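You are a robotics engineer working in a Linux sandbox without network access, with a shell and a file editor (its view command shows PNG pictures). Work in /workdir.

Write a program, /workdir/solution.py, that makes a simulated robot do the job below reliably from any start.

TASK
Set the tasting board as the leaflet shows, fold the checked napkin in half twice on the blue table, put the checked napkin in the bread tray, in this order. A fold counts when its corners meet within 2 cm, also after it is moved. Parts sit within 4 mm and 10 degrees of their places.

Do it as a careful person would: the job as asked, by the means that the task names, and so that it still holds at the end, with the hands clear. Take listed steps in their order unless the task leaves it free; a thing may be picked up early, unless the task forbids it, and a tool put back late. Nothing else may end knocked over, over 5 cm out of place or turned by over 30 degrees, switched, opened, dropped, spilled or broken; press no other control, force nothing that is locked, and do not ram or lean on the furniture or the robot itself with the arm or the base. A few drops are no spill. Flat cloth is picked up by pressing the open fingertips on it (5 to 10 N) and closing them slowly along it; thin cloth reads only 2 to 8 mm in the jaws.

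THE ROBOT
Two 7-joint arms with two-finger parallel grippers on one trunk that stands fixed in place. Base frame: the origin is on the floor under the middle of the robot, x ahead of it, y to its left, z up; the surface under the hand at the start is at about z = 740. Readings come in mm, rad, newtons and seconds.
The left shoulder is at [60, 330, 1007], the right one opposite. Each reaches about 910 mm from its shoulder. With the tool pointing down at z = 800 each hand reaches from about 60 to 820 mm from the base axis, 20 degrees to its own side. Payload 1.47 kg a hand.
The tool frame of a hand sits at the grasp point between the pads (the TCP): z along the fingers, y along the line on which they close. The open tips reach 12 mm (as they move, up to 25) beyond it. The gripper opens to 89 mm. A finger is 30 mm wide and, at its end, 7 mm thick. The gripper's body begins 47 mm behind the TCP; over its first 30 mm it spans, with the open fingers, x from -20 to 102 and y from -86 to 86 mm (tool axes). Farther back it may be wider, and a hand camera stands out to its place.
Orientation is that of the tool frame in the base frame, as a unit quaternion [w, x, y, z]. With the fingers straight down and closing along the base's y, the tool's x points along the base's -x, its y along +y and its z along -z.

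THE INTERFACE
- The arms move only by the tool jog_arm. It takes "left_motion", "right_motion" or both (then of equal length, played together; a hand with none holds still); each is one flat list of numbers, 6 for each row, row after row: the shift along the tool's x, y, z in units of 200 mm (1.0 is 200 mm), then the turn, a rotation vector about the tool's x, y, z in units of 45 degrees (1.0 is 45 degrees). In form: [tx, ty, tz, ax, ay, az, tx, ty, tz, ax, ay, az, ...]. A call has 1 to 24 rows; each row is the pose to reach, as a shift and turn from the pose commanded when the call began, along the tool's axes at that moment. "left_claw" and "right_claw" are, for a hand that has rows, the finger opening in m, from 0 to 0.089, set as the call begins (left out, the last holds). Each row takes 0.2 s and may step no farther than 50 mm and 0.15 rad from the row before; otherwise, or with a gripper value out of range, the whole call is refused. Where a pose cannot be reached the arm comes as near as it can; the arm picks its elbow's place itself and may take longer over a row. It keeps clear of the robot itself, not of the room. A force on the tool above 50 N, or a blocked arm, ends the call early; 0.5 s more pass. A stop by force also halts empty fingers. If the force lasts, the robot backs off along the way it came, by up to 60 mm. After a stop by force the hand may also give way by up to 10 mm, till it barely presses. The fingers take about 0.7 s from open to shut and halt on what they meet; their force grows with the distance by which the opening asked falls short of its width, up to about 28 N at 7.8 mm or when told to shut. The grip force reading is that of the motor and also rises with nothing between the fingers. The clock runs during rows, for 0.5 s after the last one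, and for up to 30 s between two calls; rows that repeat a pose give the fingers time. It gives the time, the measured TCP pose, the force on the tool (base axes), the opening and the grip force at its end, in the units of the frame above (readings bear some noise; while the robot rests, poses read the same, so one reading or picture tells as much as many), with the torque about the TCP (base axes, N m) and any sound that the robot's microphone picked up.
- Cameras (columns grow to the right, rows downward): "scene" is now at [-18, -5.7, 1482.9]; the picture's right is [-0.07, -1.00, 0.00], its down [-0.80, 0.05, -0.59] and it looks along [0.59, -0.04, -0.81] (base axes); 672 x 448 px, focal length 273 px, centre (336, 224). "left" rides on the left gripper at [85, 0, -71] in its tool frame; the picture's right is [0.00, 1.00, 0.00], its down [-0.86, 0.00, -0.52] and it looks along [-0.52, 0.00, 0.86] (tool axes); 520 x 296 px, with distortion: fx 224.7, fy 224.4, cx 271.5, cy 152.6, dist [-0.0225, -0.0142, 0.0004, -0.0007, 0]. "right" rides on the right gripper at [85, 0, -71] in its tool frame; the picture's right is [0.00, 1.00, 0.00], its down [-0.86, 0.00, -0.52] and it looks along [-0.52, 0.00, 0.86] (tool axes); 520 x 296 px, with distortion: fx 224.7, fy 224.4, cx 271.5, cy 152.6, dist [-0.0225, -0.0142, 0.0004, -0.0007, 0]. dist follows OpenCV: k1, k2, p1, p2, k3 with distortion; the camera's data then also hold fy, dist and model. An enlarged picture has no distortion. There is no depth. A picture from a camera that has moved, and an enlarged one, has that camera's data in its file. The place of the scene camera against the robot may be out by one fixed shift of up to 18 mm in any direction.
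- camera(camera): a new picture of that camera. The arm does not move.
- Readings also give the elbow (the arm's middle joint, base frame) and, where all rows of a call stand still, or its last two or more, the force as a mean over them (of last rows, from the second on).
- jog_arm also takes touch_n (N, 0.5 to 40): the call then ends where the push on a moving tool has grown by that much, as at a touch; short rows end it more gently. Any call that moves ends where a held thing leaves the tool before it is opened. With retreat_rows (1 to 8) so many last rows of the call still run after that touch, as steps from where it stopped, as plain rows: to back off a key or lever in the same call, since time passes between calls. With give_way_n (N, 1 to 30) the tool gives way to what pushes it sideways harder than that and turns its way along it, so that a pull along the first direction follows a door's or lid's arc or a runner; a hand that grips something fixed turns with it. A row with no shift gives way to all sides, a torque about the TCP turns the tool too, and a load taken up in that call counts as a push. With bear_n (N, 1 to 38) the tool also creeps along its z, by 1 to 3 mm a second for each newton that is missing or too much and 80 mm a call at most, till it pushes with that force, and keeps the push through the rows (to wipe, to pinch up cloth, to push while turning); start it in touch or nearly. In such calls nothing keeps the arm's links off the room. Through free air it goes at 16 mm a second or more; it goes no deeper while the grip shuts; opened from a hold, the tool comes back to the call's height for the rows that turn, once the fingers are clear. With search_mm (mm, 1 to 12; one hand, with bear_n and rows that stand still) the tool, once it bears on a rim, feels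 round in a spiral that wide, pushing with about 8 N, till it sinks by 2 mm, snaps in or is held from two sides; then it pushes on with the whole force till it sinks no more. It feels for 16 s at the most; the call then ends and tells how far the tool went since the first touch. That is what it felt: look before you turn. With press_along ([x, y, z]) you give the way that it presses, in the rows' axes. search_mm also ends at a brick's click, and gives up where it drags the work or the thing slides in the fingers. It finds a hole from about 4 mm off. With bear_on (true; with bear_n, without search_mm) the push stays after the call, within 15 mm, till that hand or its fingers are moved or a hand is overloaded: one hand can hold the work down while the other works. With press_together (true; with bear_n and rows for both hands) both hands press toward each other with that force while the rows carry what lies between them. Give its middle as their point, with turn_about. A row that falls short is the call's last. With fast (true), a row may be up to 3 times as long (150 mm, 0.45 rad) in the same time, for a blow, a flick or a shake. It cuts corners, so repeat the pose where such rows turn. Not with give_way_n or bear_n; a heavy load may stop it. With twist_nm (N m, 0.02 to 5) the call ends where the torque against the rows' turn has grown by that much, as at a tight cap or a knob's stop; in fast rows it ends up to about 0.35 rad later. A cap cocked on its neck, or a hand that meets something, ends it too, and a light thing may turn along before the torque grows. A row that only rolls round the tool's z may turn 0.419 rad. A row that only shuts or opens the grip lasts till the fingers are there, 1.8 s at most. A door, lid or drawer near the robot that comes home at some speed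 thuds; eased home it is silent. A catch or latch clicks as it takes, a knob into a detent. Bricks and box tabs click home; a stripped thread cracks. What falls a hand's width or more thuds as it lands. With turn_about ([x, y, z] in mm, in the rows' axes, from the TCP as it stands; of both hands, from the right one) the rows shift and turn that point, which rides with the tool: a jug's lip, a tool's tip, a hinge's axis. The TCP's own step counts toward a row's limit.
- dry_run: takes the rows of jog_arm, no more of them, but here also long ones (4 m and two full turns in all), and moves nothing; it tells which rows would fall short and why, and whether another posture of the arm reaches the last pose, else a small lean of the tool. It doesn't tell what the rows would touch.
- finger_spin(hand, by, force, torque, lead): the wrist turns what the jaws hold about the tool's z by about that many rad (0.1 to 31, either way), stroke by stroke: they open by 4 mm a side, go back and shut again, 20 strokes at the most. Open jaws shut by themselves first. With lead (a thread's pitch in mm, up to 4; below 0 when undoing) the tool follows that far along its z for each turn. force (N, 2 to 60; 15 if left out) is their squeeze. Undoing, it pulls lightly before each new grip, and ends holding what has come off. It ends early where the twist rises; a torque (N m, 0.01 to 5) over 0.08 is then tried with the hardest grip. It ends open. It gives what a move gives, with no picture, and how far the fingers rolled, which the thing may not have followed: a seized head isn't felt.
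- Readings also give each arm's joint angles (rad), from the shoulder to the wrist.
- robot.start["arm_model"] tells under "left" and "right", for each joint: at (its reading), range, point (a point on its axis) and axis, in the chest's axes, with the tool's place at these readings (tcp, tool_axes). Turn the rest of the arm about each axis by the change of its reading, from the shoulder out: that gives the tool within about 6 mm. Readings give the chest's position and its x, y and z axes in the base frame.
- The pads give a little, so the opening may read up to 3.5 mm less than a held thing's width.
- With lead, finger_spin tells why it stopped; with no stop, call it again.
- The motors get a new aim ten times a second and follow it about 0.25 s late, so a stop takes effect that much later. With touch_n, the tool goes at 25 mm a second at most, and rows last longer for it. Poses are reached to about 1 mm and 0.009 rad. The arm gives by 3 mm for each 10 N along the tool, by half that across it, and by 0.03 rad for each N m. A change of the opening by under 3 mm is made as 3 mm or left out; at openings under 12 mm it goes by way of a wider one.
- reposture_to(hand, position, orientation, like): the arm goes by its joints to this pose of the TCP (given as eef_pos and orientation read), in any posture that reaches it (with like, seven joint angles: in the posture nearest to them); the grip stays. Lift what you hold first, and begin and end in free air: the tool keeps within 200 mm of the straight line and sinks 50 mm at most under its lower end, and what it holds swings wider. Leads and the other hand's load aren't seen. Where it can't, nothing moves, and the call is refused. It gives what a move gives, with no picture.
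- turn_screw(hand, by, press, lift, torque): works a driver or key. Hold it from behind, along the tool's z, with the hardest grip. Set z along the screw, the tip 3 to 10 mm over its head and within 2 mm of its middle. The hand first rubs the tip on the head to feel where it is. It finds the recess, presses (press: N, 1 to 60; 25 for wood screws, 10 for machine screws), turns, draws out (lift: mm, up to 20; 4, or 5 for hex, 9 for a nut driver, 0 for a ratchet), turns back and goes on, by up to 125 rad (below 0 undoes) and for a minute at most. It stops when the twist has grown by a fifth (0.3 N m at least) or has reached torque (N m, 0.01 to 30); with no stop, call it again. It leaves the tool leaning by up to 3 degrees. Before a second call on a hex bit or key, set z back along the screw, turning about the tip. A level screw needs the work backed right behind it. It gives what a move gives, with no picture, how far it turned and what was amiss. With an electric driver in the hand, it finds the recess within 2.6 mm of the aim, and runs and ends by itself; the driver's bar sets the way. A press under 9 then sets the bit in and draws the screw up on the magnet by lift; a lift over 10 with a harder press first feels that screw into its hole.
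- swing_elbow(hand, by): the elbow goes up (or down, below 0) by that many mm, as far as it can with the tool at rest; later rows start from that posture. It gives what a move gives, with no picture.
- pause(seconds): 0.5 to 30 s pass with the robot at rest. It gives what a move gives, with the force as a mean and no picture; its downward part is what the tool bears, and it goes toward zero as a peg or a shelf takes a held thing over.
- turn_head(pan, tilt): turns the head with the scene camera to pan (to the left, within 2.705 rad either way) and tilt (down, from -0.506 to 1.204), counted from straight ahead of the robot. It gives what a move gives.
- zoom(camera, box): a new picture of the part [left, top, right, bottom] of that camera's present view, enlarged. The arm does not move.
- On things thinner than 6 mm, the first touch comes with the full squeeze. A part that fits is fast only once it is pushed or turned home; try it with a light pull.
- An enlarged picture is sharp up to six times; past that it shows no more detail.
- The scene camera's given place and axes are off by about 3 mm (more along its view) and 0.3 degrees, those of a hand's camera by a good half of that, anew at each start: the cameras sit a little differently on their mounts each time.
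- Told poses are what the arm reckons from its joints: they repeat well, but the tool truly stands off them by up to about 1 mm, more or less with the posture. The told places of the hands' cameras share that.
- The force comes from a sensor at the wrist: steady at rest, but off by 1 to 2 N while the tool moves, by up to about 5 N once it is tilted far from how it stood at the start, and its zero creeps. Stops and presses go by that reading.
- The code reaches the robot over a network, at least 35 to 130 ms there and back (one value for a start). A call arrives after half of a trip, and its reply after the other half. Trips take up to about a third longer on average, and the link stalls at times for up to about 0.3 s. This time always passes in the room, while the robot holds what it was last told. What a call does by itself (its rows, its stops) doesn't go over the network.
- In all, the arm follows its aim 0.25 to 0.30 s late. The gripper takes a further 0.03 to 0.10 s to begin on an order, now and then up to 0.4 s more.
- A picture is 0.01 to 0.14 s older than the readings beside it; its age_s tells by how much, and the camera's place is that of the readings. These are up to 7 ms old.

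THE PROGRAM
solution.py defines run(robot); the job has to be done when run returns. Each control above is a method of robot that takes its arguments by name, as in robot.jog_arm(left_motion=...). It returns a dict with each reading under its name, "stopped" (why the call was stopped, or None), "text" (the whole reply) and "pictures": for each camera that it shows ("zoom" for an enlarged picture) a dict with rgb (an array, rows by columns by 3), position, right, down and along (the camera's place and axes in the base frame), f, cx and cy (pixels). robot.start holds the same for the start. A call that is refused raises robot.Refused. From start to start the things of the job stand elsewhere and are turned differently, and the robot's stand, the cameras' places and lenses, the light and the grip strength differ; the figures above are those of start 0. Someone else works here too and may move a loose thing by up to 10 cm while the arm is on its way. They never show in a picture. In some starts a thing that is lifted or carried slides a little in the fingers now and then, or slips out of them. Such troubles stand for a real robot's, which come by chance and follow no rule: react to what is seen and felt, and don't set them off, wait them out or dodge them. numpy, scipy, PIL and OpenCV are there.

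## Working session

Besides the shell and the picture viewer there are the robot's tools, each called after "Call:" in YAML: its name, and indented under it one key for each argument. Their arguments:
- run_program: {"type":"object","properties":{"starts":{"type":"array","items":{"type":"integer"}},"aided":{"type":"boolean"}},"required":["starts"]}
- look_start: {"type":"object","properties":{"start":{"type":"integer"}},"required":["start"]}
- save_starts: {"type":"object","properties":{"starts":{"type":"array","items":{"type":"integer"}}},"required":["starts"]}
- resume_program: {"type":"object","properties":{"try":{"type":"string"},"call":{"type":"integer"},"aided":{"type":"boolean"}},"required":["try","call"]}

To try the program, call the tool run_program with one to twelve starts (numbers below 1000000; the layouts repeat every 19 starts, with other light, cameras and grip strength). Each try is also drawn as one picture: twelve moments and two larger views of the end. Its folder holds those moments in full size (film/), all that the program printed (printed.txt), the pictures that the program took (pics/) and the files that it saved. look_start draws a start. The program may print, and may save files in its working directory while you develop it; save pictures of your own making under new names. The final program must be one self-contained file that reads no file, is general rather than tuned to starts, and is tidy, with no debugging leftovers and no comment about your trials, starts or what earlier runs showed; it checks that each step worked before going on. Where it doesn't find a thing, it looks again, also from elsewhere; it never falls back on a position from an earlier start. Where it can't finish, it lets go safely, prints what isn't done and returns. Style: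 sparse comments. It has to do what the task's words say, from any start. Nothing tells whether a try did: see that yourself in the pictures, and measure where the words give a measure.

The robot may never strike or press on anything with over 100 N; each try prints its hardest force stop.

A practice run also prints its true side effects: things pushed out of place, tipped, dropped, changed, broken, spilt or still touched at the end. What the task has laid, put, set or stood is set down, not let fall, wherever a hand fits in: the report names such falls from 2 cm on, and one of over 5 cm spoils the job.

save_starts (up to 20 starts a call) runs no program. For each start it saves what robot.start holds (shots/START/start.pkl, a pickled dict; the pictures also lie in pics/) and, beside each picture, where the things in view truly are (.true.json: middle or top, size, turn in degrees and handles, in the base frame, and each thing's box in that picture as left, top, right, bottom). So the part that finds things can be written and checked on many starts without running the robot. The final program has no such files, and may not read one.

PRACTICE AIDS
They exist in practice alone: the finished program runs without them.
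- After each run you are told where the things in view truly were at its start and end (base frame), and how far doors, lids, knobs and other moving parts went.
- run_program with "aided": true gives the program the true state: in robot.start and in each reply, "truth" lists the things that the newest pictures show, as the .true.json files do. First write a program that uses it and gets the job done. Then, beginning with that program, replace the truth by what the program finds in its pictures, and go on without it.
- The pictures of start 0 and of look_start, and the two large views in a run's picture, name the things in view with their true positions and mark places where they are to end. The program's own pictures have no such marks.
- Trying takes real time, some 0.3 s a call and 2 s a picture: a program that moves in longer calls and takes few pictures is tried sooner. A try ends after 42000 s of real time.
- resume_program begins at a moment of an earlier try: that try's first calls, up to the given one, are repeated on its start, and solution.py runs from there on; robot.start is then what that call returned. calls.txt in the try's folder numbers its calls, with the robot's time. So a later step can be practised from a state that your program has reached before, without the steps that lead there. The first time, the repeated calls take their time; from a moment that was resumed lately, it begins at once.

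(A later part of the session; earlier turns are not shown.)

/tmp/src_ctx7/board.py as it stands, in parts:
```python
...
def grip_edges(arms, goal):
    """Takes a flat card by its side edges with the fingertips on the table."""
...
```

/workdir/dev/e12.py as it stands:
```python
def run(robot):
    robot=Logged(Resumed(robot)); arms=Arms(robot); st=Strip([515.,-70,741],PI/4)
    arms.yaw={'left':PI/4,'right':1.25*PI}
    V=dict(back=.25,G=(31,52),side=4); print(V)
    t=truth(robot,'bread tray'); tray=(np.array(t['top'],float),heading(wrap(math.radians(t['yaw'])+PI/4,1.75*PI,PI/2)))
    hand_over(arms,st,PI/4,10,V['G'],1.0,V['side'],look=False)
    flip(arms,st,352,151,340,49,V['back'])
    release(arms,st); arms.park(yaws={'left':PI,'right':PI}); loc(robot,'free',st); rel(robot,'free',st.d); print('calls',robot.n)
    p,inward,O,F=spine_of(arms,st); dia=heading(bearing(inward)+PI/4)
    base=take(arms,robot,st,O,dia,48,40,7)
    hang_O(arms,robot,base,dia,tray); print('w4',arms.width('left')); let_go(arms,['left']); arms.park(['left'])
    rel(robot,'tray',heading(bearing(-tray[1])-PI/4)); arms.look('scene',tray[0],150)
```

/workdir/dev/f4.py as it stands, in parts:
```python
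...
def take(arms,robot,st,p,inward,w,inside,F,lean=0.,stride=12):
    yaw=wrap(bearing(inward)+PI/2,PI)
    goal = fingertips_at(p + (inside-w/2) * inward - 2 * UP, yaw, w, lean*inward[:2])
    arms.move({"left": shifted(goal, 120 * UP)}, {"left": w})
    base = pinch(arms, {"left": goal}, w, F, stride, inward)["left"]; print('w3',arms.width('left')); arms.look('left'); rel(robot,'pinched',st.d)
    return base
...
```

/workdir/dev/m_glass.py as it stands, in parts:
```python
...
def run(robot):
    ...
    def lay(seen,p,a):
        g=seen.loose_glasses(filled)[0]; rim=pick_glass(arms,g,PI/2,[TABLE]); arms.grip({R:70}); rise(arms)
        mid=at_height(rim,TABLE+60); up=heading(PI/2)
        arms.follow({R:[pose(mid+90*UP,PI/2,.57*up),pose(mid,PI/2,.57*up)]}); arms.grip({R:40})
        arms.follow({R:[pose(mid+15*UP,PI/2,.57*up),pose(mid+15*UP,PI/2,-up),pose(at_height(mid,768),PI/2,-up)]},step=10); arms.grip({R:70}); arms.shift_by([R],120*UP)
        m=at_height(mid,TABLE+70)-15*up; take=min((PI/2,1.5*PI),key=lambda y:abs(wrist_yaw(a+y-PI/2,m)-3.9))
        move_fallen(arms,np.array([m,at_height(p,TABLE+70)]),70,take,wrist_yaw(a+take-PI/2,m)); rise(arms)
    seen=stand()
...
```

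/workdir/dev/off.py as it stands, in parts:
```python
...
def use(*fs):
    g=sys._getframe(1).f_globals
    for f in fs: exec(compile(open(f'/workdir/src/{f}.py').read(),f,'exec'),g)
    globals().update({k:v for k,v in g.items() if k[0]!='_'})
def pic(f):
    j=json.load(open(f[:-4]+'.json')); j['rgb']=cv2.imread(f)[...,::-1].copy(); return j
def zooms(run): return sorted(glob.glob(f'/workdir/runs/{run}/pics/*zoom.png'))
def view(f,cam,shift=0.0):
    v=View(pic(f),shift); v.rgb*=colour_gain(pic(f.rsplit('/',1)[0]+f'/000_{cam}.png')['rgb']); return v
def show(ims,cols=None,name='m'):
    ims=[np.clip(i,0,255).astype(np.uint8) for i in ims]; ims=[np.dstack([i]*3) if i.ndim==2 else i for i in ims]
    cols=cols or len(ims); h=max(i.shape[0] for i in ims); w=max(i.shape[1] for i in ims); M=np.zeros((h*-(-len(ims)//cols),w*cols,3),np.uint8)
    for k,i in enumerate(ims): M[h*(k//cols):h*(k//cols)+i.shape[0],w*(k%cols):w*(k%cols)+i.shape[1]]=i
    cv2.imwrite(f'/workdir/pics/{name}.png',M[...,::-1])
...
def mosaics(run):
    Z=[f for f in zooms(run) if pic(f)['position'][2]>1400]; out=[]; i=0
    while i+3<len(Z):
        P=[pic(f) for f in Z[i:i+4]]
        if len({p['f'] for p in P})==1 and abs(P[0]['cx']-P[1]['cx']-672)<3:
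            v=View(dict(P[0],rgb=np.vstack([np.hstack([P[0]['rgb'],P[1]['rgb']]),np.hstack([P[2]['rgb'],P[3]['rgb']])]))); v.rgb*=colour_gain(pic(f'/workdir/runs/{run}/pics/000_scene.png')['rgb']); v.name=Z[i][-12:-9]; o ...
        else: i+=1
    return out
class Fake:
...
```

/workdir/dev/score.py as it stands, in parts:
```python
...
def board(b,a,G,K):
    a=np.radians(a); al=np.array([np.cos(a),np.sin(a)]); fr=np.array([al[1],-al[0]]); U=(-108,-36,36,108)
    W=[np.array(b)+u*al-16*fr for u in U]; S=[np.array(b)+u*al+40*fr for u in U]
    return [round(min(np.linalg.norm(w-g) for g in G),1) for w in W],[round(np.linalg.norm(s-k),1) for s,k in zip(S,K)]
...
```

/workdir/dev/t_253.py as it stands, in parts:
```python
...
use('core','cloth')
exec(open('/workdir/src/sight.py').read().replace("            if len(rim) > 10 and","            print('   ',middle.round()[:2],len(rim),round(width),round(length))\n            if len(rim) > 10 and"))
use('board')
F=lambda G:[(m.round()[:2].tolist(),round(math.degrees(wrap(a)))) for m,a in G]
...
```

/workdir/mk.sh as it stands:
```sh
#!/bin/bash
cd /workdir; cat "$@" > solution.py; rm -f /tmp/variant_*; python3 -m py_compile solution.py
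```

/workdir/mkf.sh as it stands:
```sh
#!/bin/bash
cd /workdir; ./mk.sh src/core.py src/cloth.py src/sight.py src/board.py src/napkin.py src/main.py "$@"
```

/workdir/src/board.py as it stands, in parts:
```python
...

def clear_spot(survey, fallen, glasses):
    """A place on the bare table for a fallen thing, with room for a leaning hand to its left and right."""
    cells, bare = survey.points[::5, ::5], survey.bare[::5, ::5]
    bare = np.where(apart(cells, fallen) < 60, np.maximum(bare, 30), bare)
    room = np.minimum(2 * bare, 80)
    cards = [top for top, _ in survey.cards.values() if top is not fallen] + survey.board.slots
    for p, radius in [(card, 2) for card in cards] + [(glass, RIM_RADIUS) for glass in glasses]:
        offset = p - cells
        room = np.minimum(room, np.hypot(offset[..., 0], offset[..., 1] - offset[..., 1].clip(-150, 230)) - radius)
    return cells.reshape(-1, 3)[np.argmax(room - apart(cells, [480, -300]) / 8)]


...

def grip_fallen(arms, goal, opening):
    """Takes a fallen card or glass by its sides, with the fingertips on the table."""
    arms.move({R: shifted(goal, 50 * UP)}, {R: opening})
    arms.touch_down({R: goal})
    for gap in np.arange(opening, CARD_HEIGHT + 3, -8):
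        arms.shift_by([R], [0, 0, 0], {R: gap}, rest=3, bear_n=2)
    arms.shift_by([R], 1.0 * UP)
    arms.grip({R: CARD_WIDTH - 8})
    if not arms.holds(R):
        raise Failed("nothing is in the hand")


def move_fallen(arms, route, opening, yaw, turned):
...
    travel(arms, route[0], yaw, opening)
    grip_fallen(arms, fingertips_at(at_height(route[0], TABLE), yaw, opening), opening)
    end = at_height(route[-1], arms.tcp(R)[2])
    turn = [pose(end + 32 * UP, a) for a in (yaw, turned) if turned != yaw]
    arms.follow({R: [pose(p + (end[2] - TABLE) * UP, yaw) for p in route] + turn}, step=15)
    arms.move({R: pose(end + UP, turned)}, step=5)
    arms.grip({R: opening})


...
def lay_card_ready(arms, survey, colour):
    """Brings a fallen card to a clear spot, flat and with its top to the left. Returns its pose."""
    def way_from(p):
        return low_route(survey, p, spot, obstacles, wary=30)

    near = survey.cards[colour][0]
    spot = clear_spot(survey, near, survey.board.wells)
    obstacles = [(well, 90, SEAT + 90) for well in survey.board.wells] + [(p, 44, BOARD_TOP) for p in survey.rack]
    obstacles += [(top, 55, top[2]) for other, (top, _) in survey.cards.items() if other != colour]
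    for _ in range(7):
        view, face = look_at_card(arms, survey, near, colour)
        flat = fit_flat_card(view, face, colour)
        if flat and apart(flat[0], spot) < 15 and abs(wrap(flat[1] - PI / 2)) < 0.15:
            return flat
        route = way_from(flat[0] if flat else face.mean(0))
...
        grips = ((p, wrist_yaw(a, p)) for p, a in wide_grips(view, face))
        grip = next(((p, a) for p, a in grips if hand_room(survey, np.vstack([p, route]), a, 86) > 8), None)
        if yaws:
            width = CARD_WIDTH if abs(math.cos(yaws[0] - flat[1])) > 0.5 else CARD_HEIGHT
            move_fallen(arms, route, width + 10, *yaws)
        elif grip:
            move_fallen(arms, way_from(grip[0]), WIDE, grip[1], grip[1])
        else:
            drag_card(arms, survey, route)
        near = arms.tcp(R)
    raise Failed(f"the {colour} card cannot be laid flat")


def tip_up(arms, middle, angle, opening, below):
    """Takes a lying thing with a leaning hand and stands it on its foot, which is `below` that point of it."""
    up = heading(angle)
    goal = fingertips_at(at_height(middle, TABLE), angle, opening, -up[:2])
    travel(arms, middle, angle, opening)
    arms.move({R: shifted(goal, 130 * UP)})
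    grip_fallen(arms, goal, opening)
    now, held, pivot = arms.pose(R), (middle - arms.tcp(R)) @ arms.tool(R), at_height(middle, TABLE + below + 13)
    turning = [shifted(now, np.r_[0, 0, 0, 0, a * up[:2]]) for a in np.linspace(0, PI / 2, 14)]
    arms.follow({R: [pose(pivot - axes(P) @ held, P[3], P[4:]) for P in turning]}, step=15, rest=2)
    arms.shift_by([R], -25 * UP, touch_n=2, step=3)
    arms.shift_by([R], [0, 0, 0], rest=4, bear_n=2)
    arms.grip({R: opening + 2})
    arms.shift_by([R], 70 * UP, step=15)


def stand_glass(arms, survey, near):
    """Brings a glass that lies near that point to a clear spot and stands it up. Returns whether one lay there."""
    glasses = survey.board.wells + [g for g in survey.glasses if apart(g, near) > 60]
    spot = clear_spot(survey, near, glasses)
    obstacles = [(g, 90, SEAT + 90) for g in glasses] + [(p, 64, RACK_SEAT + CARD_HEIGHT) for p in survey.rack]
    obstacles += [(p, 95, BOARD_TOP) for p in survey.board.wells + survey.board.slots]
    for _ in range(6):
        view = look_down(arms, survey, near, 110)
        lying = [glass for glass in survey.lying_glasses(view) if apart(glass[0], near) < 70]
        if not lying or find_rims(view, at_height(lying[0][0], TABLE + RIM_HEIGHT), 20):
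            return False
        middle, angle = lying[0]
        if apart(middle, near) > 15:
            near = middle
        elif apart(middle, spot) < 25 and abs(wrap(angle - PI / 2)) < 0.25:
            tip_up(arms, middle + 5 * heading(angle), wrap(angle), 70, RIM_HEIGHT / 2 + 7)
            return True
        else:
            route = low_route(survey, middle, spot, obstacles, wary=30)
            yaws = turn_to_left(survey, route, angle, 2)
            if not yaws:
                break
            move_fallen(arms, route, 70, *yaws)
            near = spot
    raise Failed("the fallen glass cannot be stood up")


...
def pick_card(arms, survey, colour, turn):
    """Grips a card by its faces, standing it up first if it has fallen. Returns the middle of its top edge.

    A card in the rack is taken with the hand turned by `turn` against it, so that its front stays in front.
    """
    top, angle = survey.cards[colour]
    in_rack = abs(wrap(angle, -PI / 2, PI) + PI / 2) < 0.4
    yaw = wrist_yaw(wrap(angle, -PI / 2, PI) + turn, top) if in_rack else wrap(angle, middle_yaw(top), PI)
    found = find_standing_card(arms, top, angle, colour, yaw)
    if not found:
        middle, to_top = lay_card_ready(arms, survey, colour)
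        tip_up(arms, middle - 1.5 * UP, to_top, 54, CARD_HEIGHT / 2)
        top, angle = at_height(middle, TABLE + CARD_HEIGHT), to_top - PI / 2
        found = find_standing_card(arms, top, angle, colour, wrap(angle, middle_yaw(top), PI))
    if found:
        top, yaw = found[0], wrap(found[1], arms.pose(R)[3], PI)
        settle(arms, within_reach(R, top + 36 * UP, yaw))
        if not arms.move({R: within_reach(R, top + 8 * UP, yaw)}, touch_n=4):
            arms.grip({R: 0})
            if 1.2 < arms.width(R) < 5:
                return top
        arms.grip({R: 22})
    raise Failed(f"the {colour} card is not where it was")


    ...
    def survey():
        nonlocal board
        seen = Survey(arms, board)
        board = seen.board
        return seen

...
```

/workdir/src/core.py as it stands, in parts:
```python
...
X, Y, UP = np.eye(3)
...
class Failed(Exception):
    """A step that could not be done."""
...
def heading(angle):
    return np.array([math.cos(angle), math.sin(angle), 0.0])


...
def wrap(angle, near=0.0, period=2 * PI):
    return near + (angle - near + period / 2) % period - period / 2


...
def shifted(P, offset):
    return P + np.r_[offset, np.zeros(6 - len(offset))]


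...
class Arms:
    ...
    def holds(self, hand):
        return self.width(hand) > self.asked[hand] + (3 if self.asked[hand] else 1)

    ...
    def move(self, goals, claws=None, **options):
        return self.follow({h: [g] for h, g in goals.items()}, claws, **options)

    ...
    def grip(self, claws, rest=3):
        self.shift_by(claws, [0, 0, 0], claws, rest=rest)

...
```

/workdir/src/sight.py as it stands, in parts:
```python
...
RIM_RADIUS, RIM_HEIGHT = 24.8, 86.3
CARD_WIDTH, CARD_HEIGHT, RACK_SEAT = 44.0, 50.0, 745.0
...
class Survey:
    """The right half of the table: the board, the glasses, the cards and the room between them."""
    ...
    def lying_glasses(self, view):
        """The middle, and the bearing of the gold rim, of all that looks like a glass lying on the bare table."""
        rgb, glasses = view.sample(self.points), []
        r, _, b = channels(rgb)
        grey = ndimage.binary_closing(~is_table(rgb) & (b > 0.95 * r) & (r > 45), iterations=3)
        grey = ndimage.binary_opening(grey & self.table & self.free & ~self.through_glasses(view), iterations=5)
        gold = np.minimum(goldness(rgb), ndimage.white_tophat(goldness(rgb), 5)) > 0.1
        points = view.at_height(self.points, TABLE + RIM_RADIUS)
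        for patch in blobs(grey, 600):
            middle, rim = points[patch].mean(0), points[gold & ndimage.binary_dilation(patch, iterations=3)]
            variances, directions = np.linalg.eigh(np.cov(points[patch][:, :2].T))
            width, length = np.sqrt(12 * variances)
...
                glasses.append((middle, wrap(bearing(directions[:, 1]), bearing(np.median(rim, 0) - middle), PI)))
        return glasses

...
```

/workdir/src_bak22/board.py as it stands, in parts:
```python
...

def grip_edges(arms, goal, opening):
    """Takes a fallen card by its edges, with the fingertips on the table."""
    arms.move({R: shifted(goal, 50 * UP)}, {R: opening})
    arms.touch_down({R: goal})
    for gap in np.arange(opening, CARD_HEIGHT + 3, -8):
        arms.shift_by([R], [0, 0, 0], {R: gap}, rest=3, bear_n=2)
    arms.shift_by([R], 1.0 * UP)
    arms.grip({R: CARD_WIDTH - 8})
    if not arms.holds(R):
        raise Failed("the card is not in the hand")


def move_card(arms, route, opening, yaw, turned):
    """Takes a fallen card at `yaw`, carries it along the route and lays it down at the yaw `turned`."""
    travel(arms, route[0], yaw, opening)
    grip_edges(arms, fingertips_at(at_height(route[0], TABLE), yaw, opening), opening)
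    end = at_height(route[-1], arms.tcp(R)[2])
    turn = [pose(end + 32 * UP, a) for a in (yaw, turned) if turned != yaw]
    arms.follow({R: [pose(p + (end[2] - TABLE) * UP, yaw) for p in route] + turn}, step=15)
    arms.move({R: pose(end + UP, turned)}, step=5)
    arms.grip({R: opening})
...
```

```bash
cd /workdir; sed -n '22,46p' runs/193_start253/log.txt | cut -c1-170; python - <<'E'
import sys; sys.path.insert(0,'dev')
from off import *
use('core','cloth','sight')
Z=[z for z in zooms('193_start253') if pic(z)['position'][2]<1400]; print(Z)
M=mosaics('193_start253')
show([pic(z)['rgb'] for z in Z[-2:]]+[cv2.resize(M[-1].rgb*1.2,None,fx=.4,fy=.4)],3)
E
```

```text
22 jog_ar touch_down<grip_fallen<move_fallen<stand_glass | r [444.6, -276.1, 770.5] F[0.0, -0.3, -0.2] w69.6
23 jog_ar touch_down<grip_fallen<move_fallen<stand_glass | r [445.5, -276.0, 759.8] F[0.1, -0.8, 1.2] w69.6 STOP stopped in row 1 (right hand): the force on the tool chan
24 jog_ar grip_fallen<move_fallen<stand_glass<<genexpr> | r [444.7, -276.5, 759.5] F[0.5, -0.3, 2.3] w70.1
25 jog_ar grip_fallen<move_fallen<stand_glass<<genexpr> | r [444.9, -276.4, 761.5] F[-0.6, -0.4, 3.0] w61.9
26 jog_ar grip_fallen<move_fallen<stand_glass<<genexpr> | r [445.2, -276.1, 762.9] F[0.5, 0.3, 2.4] w54.5
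27 jog_ar grip_fallen<move_fallen<stand_glass<<genexpr> | r [444.1, -275.8, 763.1] F[0.3, -0.3, 0.5] w54.0
28 jog_ar grip<grip_fallen<move_fallen<stand_glass | r [444.4, -276.6, 763.9] F[0.0, 0.0, 0.1] w51.1
29 jog_ar move_fallen<stand_glass<<genexpr><stand | r [577.4, -319.4, 777.9] F[-0.1, -0.5, -1.4] w51.1
30 jog_ar move_fallen<stand_glass<<genexpr><stand | r [569.1, -290.2, 795.8] F[-0.2, -0.4, -1.4] w51.1
31 jog_ar move_fallen<stand_glass<<genexpr><stand | r [570.7, -290.4, 764.7] F[-0.1, -0.5, -1.2] w51.1
32 jog_ar grip<move_fallen<stand_glass<<genexpr> | r [570.6, -290.3, 764.7] F[0.0, -0.6, -0.2] w70.3
33 jog_ar rise<travel<look_down<stand_glass | r [570.1, -289.7, 916.1] F[-0.1, -0.2, -0.3] w70.3
34 jog_ar travel<look_down<stand_glass<<genexpr> | r [570.4, -290.3, 914.1] F[0.0, -0.5, -0.2] w54.5
35 jog_ar look_down<stand_glass<<genexpr><stand | r [530.3, -289.4, 919.8] F[-0.1, -0.5, -0.2] w54.5
36 zoom look<look_down<stand_glass<<genexpr>
37 jog_ar park<__init__<stand | r [260.7, -601.7, 959.0] F[-0.1, -0.6, -0.2] w54.5
38 repost park<__init__<stand
39 zoom look<__init__<stand
40 zoom look<__init__<stand
41 zoom look<__init__<stand
42 zoom look<__init__<stand
43 jog_ar rise<search<place_glass | r [260.0, -600.0, 960.1] F[-0.1, -0.6, -0.1] w54.5
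44 jog_ar search<place_glass | r [350.3, -560.2, 990.3] F[-0.1, -0.6, -0.2] w88.8
45 camera look<search<place_glass
46 jog_ar rise<search<place_glass | r [350.1, -560.2, 990.3] F[-0.1, -0.5, -0.2] w88.8
['/workdir/runs/193_start253/pics/163_zoom.png', '/workdir/runs/193_start253/pics/184_zoom.png']Traceback (most recent call last):
  File "<stdin>", line 5, in <module>
  File "/workdir/dev/off.py", line 27, in mosaics
    v=View(dict(P[0],rgb=np.vstack([np.hstack([P[0]['rgb'],P[1]['rgb']]),np.hstack([P[2]['rgb'],P[3]['rgb']])]))); v.rgb*=colour_gain(pic(f'/workdir/runs/{run}/pics/000_scene.png')['rgb']); v.name=Z[i][-12:-9]; out.append(v); i+=4
                                                                                                                                      ~~~^^^^^^^^^^^^^^^^^^^^^^^^^^^^^^^^^^^^^^^^^^^
  File "/workdir/dev/off.py", line 8, in pic
    j=json.load(open(f[:-4]+'.json')); j['rgb']=cv2.imread(f)[...,::-1].copy(); return j
                ~~~~^^^^^^^^^^^^^^^^
FileNotFoundError: [Errno 2] No such file or directory: '/workdir/runs/193_start253/pics/000_scene.json'
```

View /workdir/pics/m.png

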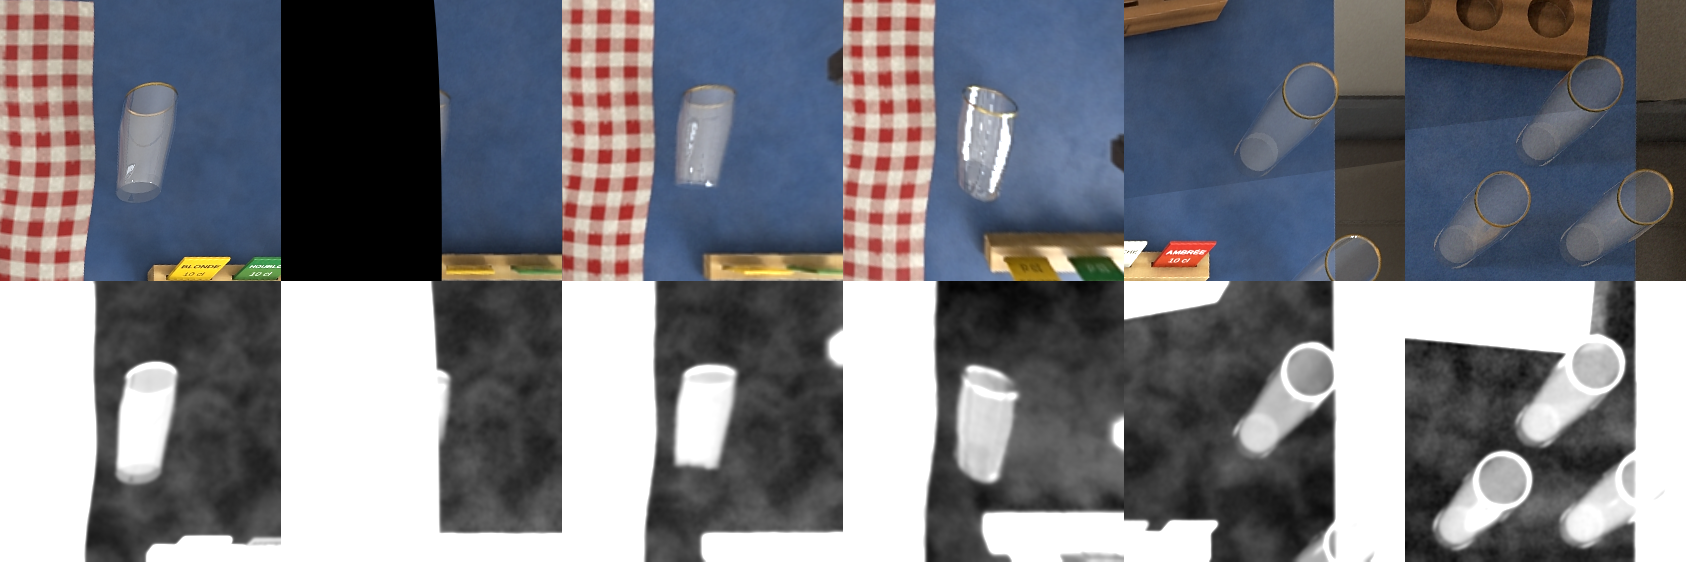

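```bash
cd /workdir && cp runs/192_start253/pics/000_* runs/193_start253/pics/ && cat > dev/t_193.py <<'E'
from off import *
use('core','cloth')
exec(open('/workdir/src/sight.py').read().replace("            if len(rim) > 10 and","            print('   ',middle.round()[:2],len(rim),round(width),round(length))\n            if len(rim) > 10 and"))
run='193_start253'
Z=[z for z in zooms(run) if pic(z)['position'][2]<1400]
M=mosaics(run); s=Survey(Fake(M[1]),None)
for z in Z: print(s.lying_glasses(view(z,'right')))
print(Survey(Fake(M[-1]),None).lying_glasses(M[-1]))
show([pic(z)['rgb'] for z in Z[-2:]]+[cv2.resize(M[-1].rgb*1.2,None,fx=.4,fy=.4)],3)
E
python dev/t_193.py
```

```text
    [ 447. -275.] 55 44 93
[(array([ 446.91263812, -274.81658478,  764.8       ]), -0.10869780728043033)]
    [ 565. -290.] 0 41 77
[]
    [ 564. -296.] 46 58 84
[(array([ 564.03641879, -296.12806148,  764.8       ]), 1.4741032852880016)]
```

View /workdir/pics/m.png

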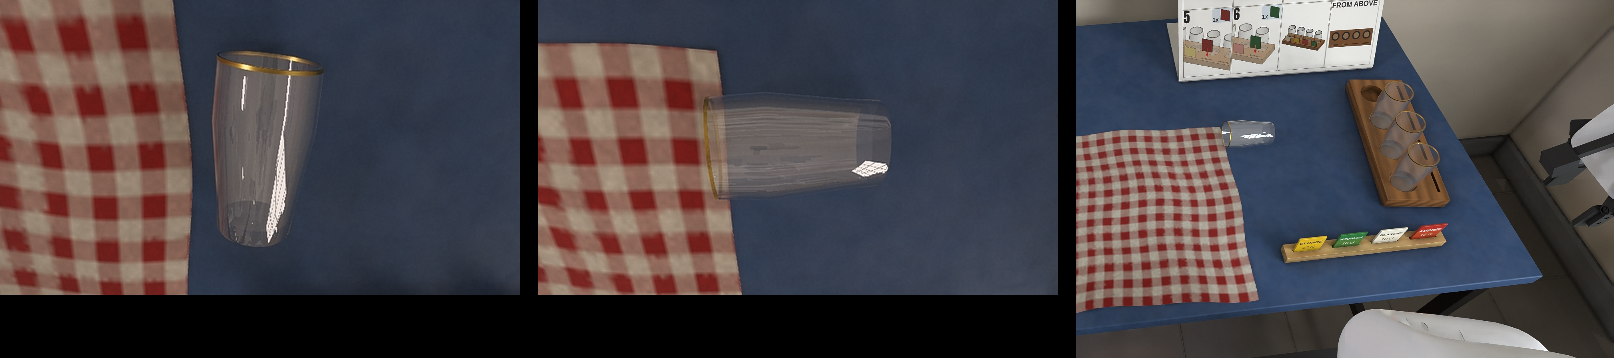

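```bash
cd /workdir && python - <<'E'
s=open('src/sight.py').read()
s=s.replace("(b > 0.95 * r) & (r > 45)","(b > 0.9 * r) & (r > 45)")
open('src/sight.py','w').write(s)
s=open('src/board.py').read()
def rep(a,b,n=1):
    global s
    assert s.count(a)==n,(a,s.count(a))
    s=s.replace(a,b)
rep("def clear_spot(survey, fallen, glasses):","def clear_spot(survey, fallen, size, glasses):")
rep("    room = np.minimum(2 * bare, 80)\n","    room = 80 - np.maximum(size + 30 - 2 * bare, 0)\n")
rep("clear_spot(survey, near, survey.board.wells)","clear_spot(survey, near, CARD_HEIGHT, survey.board.wells)")
rep("clear_spot(survey, near, glasses)","clear_spot(survey, near, RIM_HEIGHT + 10, glasses)")
rep('''def grip_fallen(arms, goal, opening):
    """Takes a fallen card or glass by its sides, with the fingertips on the table."""''','''def grip_edges(arms, goal, opening):
    """Takes a fallen card by its edges, with the fingertips on the table."""''')
rep('''        raise Failed("nothing is in the hand")
''','''        raise Failed("the card is not in the hand")


def grip_sides(arms, goal, opening):
    """Takes a fallen glass by its sides, with the fingertips clear of the table."""
    arms.move({R: shifted(goal, 65 * UP)}, {R: opening})
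    if not arms.move({R: shifted(goal, 9 * UP)}, touch_n=4):
        arms.grip({R: 40})
    if not arms.holds(R):
        raise Failed("the glass is not in the hand")
''')
rep("def move_fallen(arms, route,","def move_fallen(arms, take, route,")
rep("    grip_fallen(arms,","    take(arms,",2)
rep("move_fallen(arms, route, width + 10","move_fallen(arms, grip_edges, route, width + 10")
rep("move_fallen(arms, way_from(","move_fallen(arms, grip_edges, way_from(")
rep("move_fallen(arms, route, 70","move_fallen(arms, grip_sides, route, 70")
rep("def tip_up(arms, middle,","def tip_up(arms, take, middle,")
rep("tip_up(arms, middle + 5 * heading(angle), wrap(angle), 70, RIM_HEIGHT / 2 + 7)","tip_up(arms, grip_sides, middle + 3 * heading(angle), wrap(angle), 70, RIM_HEIGHT / 2 + 7)")
rep("tip_up(arms, middle - 1.5","tip_up(arms, grip_edges, middle - 1.5")
open('src/board.py','w').write(s)
E
sed -i 's/move_fallen(arms,np/move_fallen(arms,grip_sides,np/' dev/m_glass.py
echo "[([450,-400],-130)]" > /tmp/variants
./mk.sh src/core.py src/cloth.py src/sight.py src/board.py dev/logged.py dev/common.py dev/m_glass.py
```

```text
(no output)
```

Call:
resume_program:
  try: "192_start253"
  call: 115
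  aided: true

```text
start 253: the program ran to its end; ended at 385 s after 148 calls; force stops 0; side effects: none; picture: runs/194_start253/film.png
truly, at the start (base frame, mm): beer tasting board middle [534.0, -565.0, 751.0], turned -7.0 degrees; tasting glass middle [562.0, -429.0, 784.0], turned 4.0 degrees; wheat beer card middle [320.0, -458.0, 770.0], turned -90.0 degrees; tasting glass middle [243.0, -266.0, 784.0], turned -96.0 degrees; pale beer card middle [320.0, -326.0, 770.0], turned -90.0 degrees; tasting glass middle [271.0, -534.0, 784.0], turned 89.0 degrees; amber beer card middle [320.0, -524.0, 770.0], turned -90.0 degrees; tasting glass middle [387.0, -284.0, 784.0], turned -137.0 degrees; hoppy beer card middle [320.0, -392.0, 770.0], turned -90.0 degrees; checked napkin middle [438.0, -51.0, 740.0], its own corners [[256.0, 139.0, 741.0], [251.0, -224.0, 741.0], [611.0, -235.0, 741.0], [616.0, 128.0, 741.0]], 100% lying open; blue table top [595.0, -80.0, 740.0], turned -90.0 degrees; bread tray top [493.0, 343.0, 745.0], turned -83.0 degrees
truly, at the end (base frame, mm): beer tasting board middle [534.0, -565.0, 751.0], turned -7.0 degrees; tasting glass middle [573.0, -554.0, 793.0], turned 4.0 degrees; wheat beer card middle [320.0, -458.0, 770.0], turned -90.0 degrees; tasting glass middle [645.0, -562.0, 793.0], turned -19.0 degrees; pale beer card middle [320.0, -326.0, 770.0], turned -90.0 degrees; tasting glass middle [429.0, -534.0, 793.0], turned 89.0 degrees; amber beer card middle [320.0, -524.0, 770.0], turned -90.0 degrees; tasting glass middle [500.0, -543.0, 793.0], turned -138.0 degrees; hoppy beer card middle [320.0, -392.0, 770.0], turned -90.0 degrees; checked napkin middle [438.0, -51.0, 740.0],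 its own corners [[256.0, 139.0, 741.0], [251.0, -224.0, 741.0], [611.0, -235.0, 741.0], [616.0, 128.0, 741.0]], 100% lying open; blue table top [595.0, -80.0, 740.0], turned -90.0 degrees; bread tray top [493.0, 343.0, 745.0], turned -83.0 degrees; bread tray middle [493.0, 343.0, 755.0], turned -83.0 degrees; domed lid middle [570.0, 785.0, 748.0], turned -90.0 degrees
   true [[446.0, -278.0, 765.0]]
lying [([454.0, -278.0], -11)]
lying [([445.0, -276.0], -6)]
lying [([595.0, -295.0], 93)]
stood True
   true [[594.0, -288.0, 784.0]]
   true [[456.0, -407.0, 765.0]]
lying [([457.0, -410.0], -116)]
lying [([452.0, -410.0], -126)]
lying [([475.0, -305.0], 92)]
stood True
   true [[475.0, -297.0, 784.0]]
well 3
```

```bash
cd /workdir; grep "tip_up" runs/194_start253/log.txt | cut -c1-150 | head -12
```

```text
32 jog_ar rise<travel<tip_up<stand_glass | r [560.1, -300.5, 919.4] F[-0.1, -0.5, -0.2] w54.0
33 jog_ar travel<tip_up<stand_glass<<genexpr> | r [595.1, -291.6, 915.7] F[0.1, -0.3, -0.2] w70.1
34 jog_ar tip_up<stand_glass<<genexpr><stand | r [594.0, -283.2, 891.2] F[-0.3, -1.4, 0.0] w70.1
35 jog_ar grip_sides<tip_up<stand_glass<<genexpr> | r [594.3, -282.5, 826.5] F[-0.3, -1.3, 0.4] w70.1
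36 jog_ar grip_sides<tip_up<stand_glass<<genexpr> | r [594.8, -283.2, 769.9] F[-0.4, -1.5, 0.1] w70.1
37 jog_ar grip<grip_sides<tip_up<stand_glass | r [594.8, -283.3, 769.9] F[-0.7, -1.3, 0.1] w51.6
38 jog_ar tip_up<stand_glass<<genexpr><stand | r [595.0, -297.1, 811.3] F[0.4, 0.4, -1.6] w51.6
39 jog_ar tip_up<stand_glass<<genexpr><stand | r [595.2, -296.5, 800.7] F[0.4, 0.3, -0.8] w51.6 STOP stopped in row 6 (right hand): the force on the t
40 jog_ar tip_up<stand_glass<<genexpr><stand | r [595.4, -295.5, 800.5] F[0.2, 0.5, 1.9] w51.6
41 jog_ar grip<tip_up<stand_glass<<genexpr> | r [595.2, -295.6, 799.1] F[0.4, 0.3, -0.3] w71.5
42 jog_ar tip_up<stand_glass<<genexpr><stand | r [594.9, -296.1, 869.2] F[0.3, 0.2, -0.3] w71.5
97 jog_ar rise<travel<tip_up<stand_glass | r [440.1, -299.7, 919.7] F[-0.2, -0.5, -0.2] w53.5
```

```bash
cd /workdir && cp -r src src_bak23 && ./mkf.sh && wc solution.py && awk 'length>120' solution.py | wc -l && python -c "import ast,sys;ast.parse(open('solution.py').read())" && cp solution.py final_candidate7.py && diff final_candidate6.py final_candidate7.py
```

```text
 1740 11155 84537 solution.py
0
820a821,836
>     def lying_glasses(self, view):
>         """The middle, and the bearing of the gold rim, of all that looks like a glass lying on the bare table."""
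>         rgb, glasses = view.sample(self.points), []
>         r, _, b = channels(rgb)
>         grey = ndimage.binary_closing(~is_table(rgb) & (b > 0.9 * r) & (r > 45), iterations=3)
>         grey = ndimage.binary_opening(grey & self.table & self.free & ~self.through_glasses(view), iterations=5)
>         gold = np.minimum(goldness(rgb), ndimage.white_tophat(goldness(rgb), 5)) > 0.1
>         points = view.at_height(self.points, TABLE + RIM_RADIUS)
>         for patch in blobs(grey, 600):
>             middle, rim = points[patch].mean(0), points[gold & ndimage.binary_dilation(patch, iterations=3)]
>             variances, directions = np.linalg.eigh(np.cov(points[patch][:, :2].T))
>             width, length = np.sqrt(12 * variances)
>             if len(rim) > 10 and 35 < width < 65 and 70 < length < 140:
>                 glasses.append((middle, wrap(bearing(directions[:, 1]), bearing(np.median(rim, 0) - middle), PI)))
>         return glasses
> 
1060,1061c1076,1077
< def clear_spot(survey, colour):
<     """A place on the bare table with room for a leaning hand to its left and right."""
---
> def clear_spot(survey, fallen, size, glasses):
>     """A place on the bare table for a fallen thing, with room for a leaning hand to its left and right."""
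1063,1066c1079,1082
<     bare = np.where(apart(cells, survey.cards[colour][0]) < 60, np.maximum(bare, 30), bare)
<     room = np.minimum(2 * bare, 80)
<     cards = [top for c, (top, _) in survey.cards.items() if c != colour] + survey.board.slots
<     for p, radius in [(card, 2) for card in cards] + [(well, RIM_RADIUS) for well in survey.board.wells]:
---
>     bare = np.where(apart(cells, fallen) < 60, np.maximum(bare, 30), bare)
>     room = 80 - np.maximum(size + 30 - 2 * bare, 0)
>     cards = [top for top, _ in survey.cards.values() if top is not fallen] + survey.board.slots
>     for p, radius in [(card, 2) for card in cards] + [(glass, RIM_RADIUS) for glass in glasses]:
1071a1088,1094
> def look_down(arms, survey, near, radius):
>     yaw = roomy_yaw(survey, [near])
>     travel(arms, near, yaw, 54)
>     arms.move({R: within_reach(R, at_height(near + 40 * heading(yaw), 810 + radius), yaw)}, rest=1)
>     return arms.look(R, at_height(near, TABLE), radius)
> 
> 
1075,1078c1098
<         yaw = roomy_yaw(survey, [near])
<         travel(arms, near, yaw, 54)
<         arms.move({R: within_reach(R, at_height(near + 40 * heading(yaw), 880), yaw)}, rest=1)
<         view = arms.look(R, at_height(near, TABLE), 70)
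---
>         view = look_down(arms, survey, near, 70)
1114,1115c1134,1144
< def move_card(arms, route, opening, yaw, turned):
<     """Takes a fallen card at `yaw`, carries it along the route and lays it down at the yaw `turned`."""
---
> def grip_sides(arms, goal, opening):
>     """Takes a fallen glass by its sides, with the fingertips clear of the table."""
>     arms.move({R: shifted(goal, 65 * UP)}, {R: opening})
>     if not arms.move({R: shifted(goal, 9 * UP)}, touch_n=4):
>         arms.grip({R: 40})
>     if not arms.holds(R):
>         raise Failed("the glass is not in the hand")
> 
> 
> def move_fallen(arms, take, route, opening, yaw, turned):
>     """Takes a fallen thing at `yaw`, carries it along the route and lays it down at the yaw `turned`."""
1117c1146
<     grip_edges(arms, fingertips_at(at_height(route[0], TABLE), yaw, opening), opening)
---
>     take(arms, fingertips_at(at_height(route[0], TABLE), yaw, opening), opening)
1125,1126c1154,1155
< def card_turn(survey, route, angle):
<     """The yaws at which to take a flat card and to lay it down, so that its top points most to the left; or None."""
---
> def turn_to_left(survey, route, angle, sides):
>     """The yaws at which to take a lying thing and to lay it down, so that its top points most to the left; or None."""
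1130c1159
<     takes, lays = roomy(angle + PI / 2 * np.arange(4), route), roomy(PI / 36 * np.arange(72), route[-1:])
---
>     takes, lays = roomy(angle + 2 * PI / sides * np.arange(sides), route), roomy(PI / 36 * np.arange(72), route[-1:])
1140c1169,1170
<     near, spot = survey.cards[colour][0], clear_spot(survey, colour)
---
>     near = survey.cards[colour][0]
>     spot = clear_spot(survey, near, CARD_HEIGHT, survey.board.wells)
1149c1179
<         yaws = flat and card_turn(survey, route, flat[1])
---
>         yaws = flat and turn_to_left(survey, route, flat[1], 4)
1154c1184
<             move_card(arms, route, width + 10, *yaws)
---
>             move_fallen(arms, grip_edges, route, width + 10, *yaws)
1156c1186
<             move_card(arms, way_from(grip[0]), WIDE, grip[1], grip[1])
---
>             move_fallen(arms, grip_edges, way_from(grip[0]), WIDE, grip[1], grip[1])
1163,1164c1193,1194
< def stand_card(arms, middle, angle):
<     """Takes a flat card with a leaning hand and tips it upright. Returns its top edge and direction."""
---
> def tip_up(arms, take, middle, angle, opening, below):
>     """Takes a lying thing with a leaning hand and stands it on its foot, which is `below` that point of it."""
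1166,1167c1196,1197
<     goal = fingertips_at(at_height(middle, TABLE), angle, 54, -up[:2])
<     travel(arms, middle, angle, 54)
---
>     goal = fingertips_at(at_height(middle, TABLE), angle, opening, -up[:2])
>     travel(arms, middle, angle, opening)
1169,1170c1199,1200
<     grip_edges(arms, goal, 54)
<     now, held = arms.pose(R), (middle - 1.5 * UP - arms.tcp(R)) @ arms.tool(R)
---
>     take(arms, goal, opening)
>     now, held, pivot = arms.pose(R), (middle - arms.tcp(R)) @ arms.tool(R), at_height(middle, TABLE + below + 13)
1172,1173c1202,1203
<     arms.follow({R: [pose(middle + 35 * UP - axes(P) @ held, P[3], P[4:]) for P in turning]}, step=15, rest=2)
<     arms.shift_by([R], -20 * UP, touch_n=2, step=3)
---
>     arms.follow({R: [pose(pivot - axes(P) @ held, P[3], P[4:]) for P in turning]}, step=15, rest=2)
>     arms.shift_by([R], -25 * UP, touch_n=2, step=3)
1175c1205
<     arms.grip({R: 56})
---
>     arms.grip({R: opening + 2})
1177c1207,1233
<     return at_height(middle, TABLE + CARD_HEIGHT), angle - PI / 2
---
> 
> 
> def stand_glass(arms, survey, near):
>     """Brings a glass that lies near that point to a clear spot and stands it up. Returns whether one lay there."""
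>     glasses = survey.board.wells + [g for g in survey.glasses if apart(g, near) > 60]
>     spot = clear_spot(survey, near, RIM_HEIGHT + 10, glasses)
>     obstacles = [(g, 90, SEAT + 90) for g in glasses] + [(p, 64, RACK_SEAT + CARD_HEIGHT) for p in survey.rack]
>     obstacles += [(p, 95, BOARD_TOP) for p in survey.board.wells + survey.board.slots]
>     for _ in range(6):
>         view = look_down(arms, survey, near, 110)
>         lying = [glass for glass in survey.lying_glasses(view) if apart(glass[0], near) < 70]
>         if not lying or find_rims(view, at_height(lying[0][0], TABLE + RIM_HEIGHT), 20):
>             return False
>         middle, angle = lying[0]
>         if apart(middle, near) > 15:
>             near = middle
>         elif apart(middle, spot) < 25 and abs(wrap(angle - PI / 2)) < 0.25:
>             tip_up(arms, grip_sides, middle + 3 * heading(angle), wrap(angle), 70, RIM_HEIGHT / 2 + 7)
>             return True
>         else:
>             route = low_route(survey, middle, spot, obstacles, wary=30)
>             yaws = turn_to_left(survey, route, angle, 2)
>             if not yaws:
>                 break
>             move_fallen(arms, grip_sides, route, 70, *yaws)
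>             near = spot
>     raise Failed("the fallen glass cannot be stood up")
1212c1268,1270
<         top, angle = stand_card(arms, *lay_card_ready(arms, survey, colour))
---
>         middle, to_top = lay_card_ready(arms, survey, colour)
>         tip_up(arms, grip_edges, middle - 1.5 * UP, to_top, 54, CARD_HEIGHT / 2)
>         top, angle = at_height(middle, TABLE + CARD_HEIGHT), to_top - PI / 2
1343a1402,1408
>     def next_glass(failures):
>         seen = survey()
>         if failures > 1 or not seen.loose_glasses(filled):
>             if any(stand_glass(arms, seen, middle) for middle, _ in seen.lying_glasses(seen.view)):
>                 seen = survey()
>         filled.append(place_glass(arms, seen, filled))
> 
1347c1412
<         filled.append(attempt(arms, lambda _: place_glass(arms, survey(), filled)))
---
>         attempt(arms, next_glass, 5)
```

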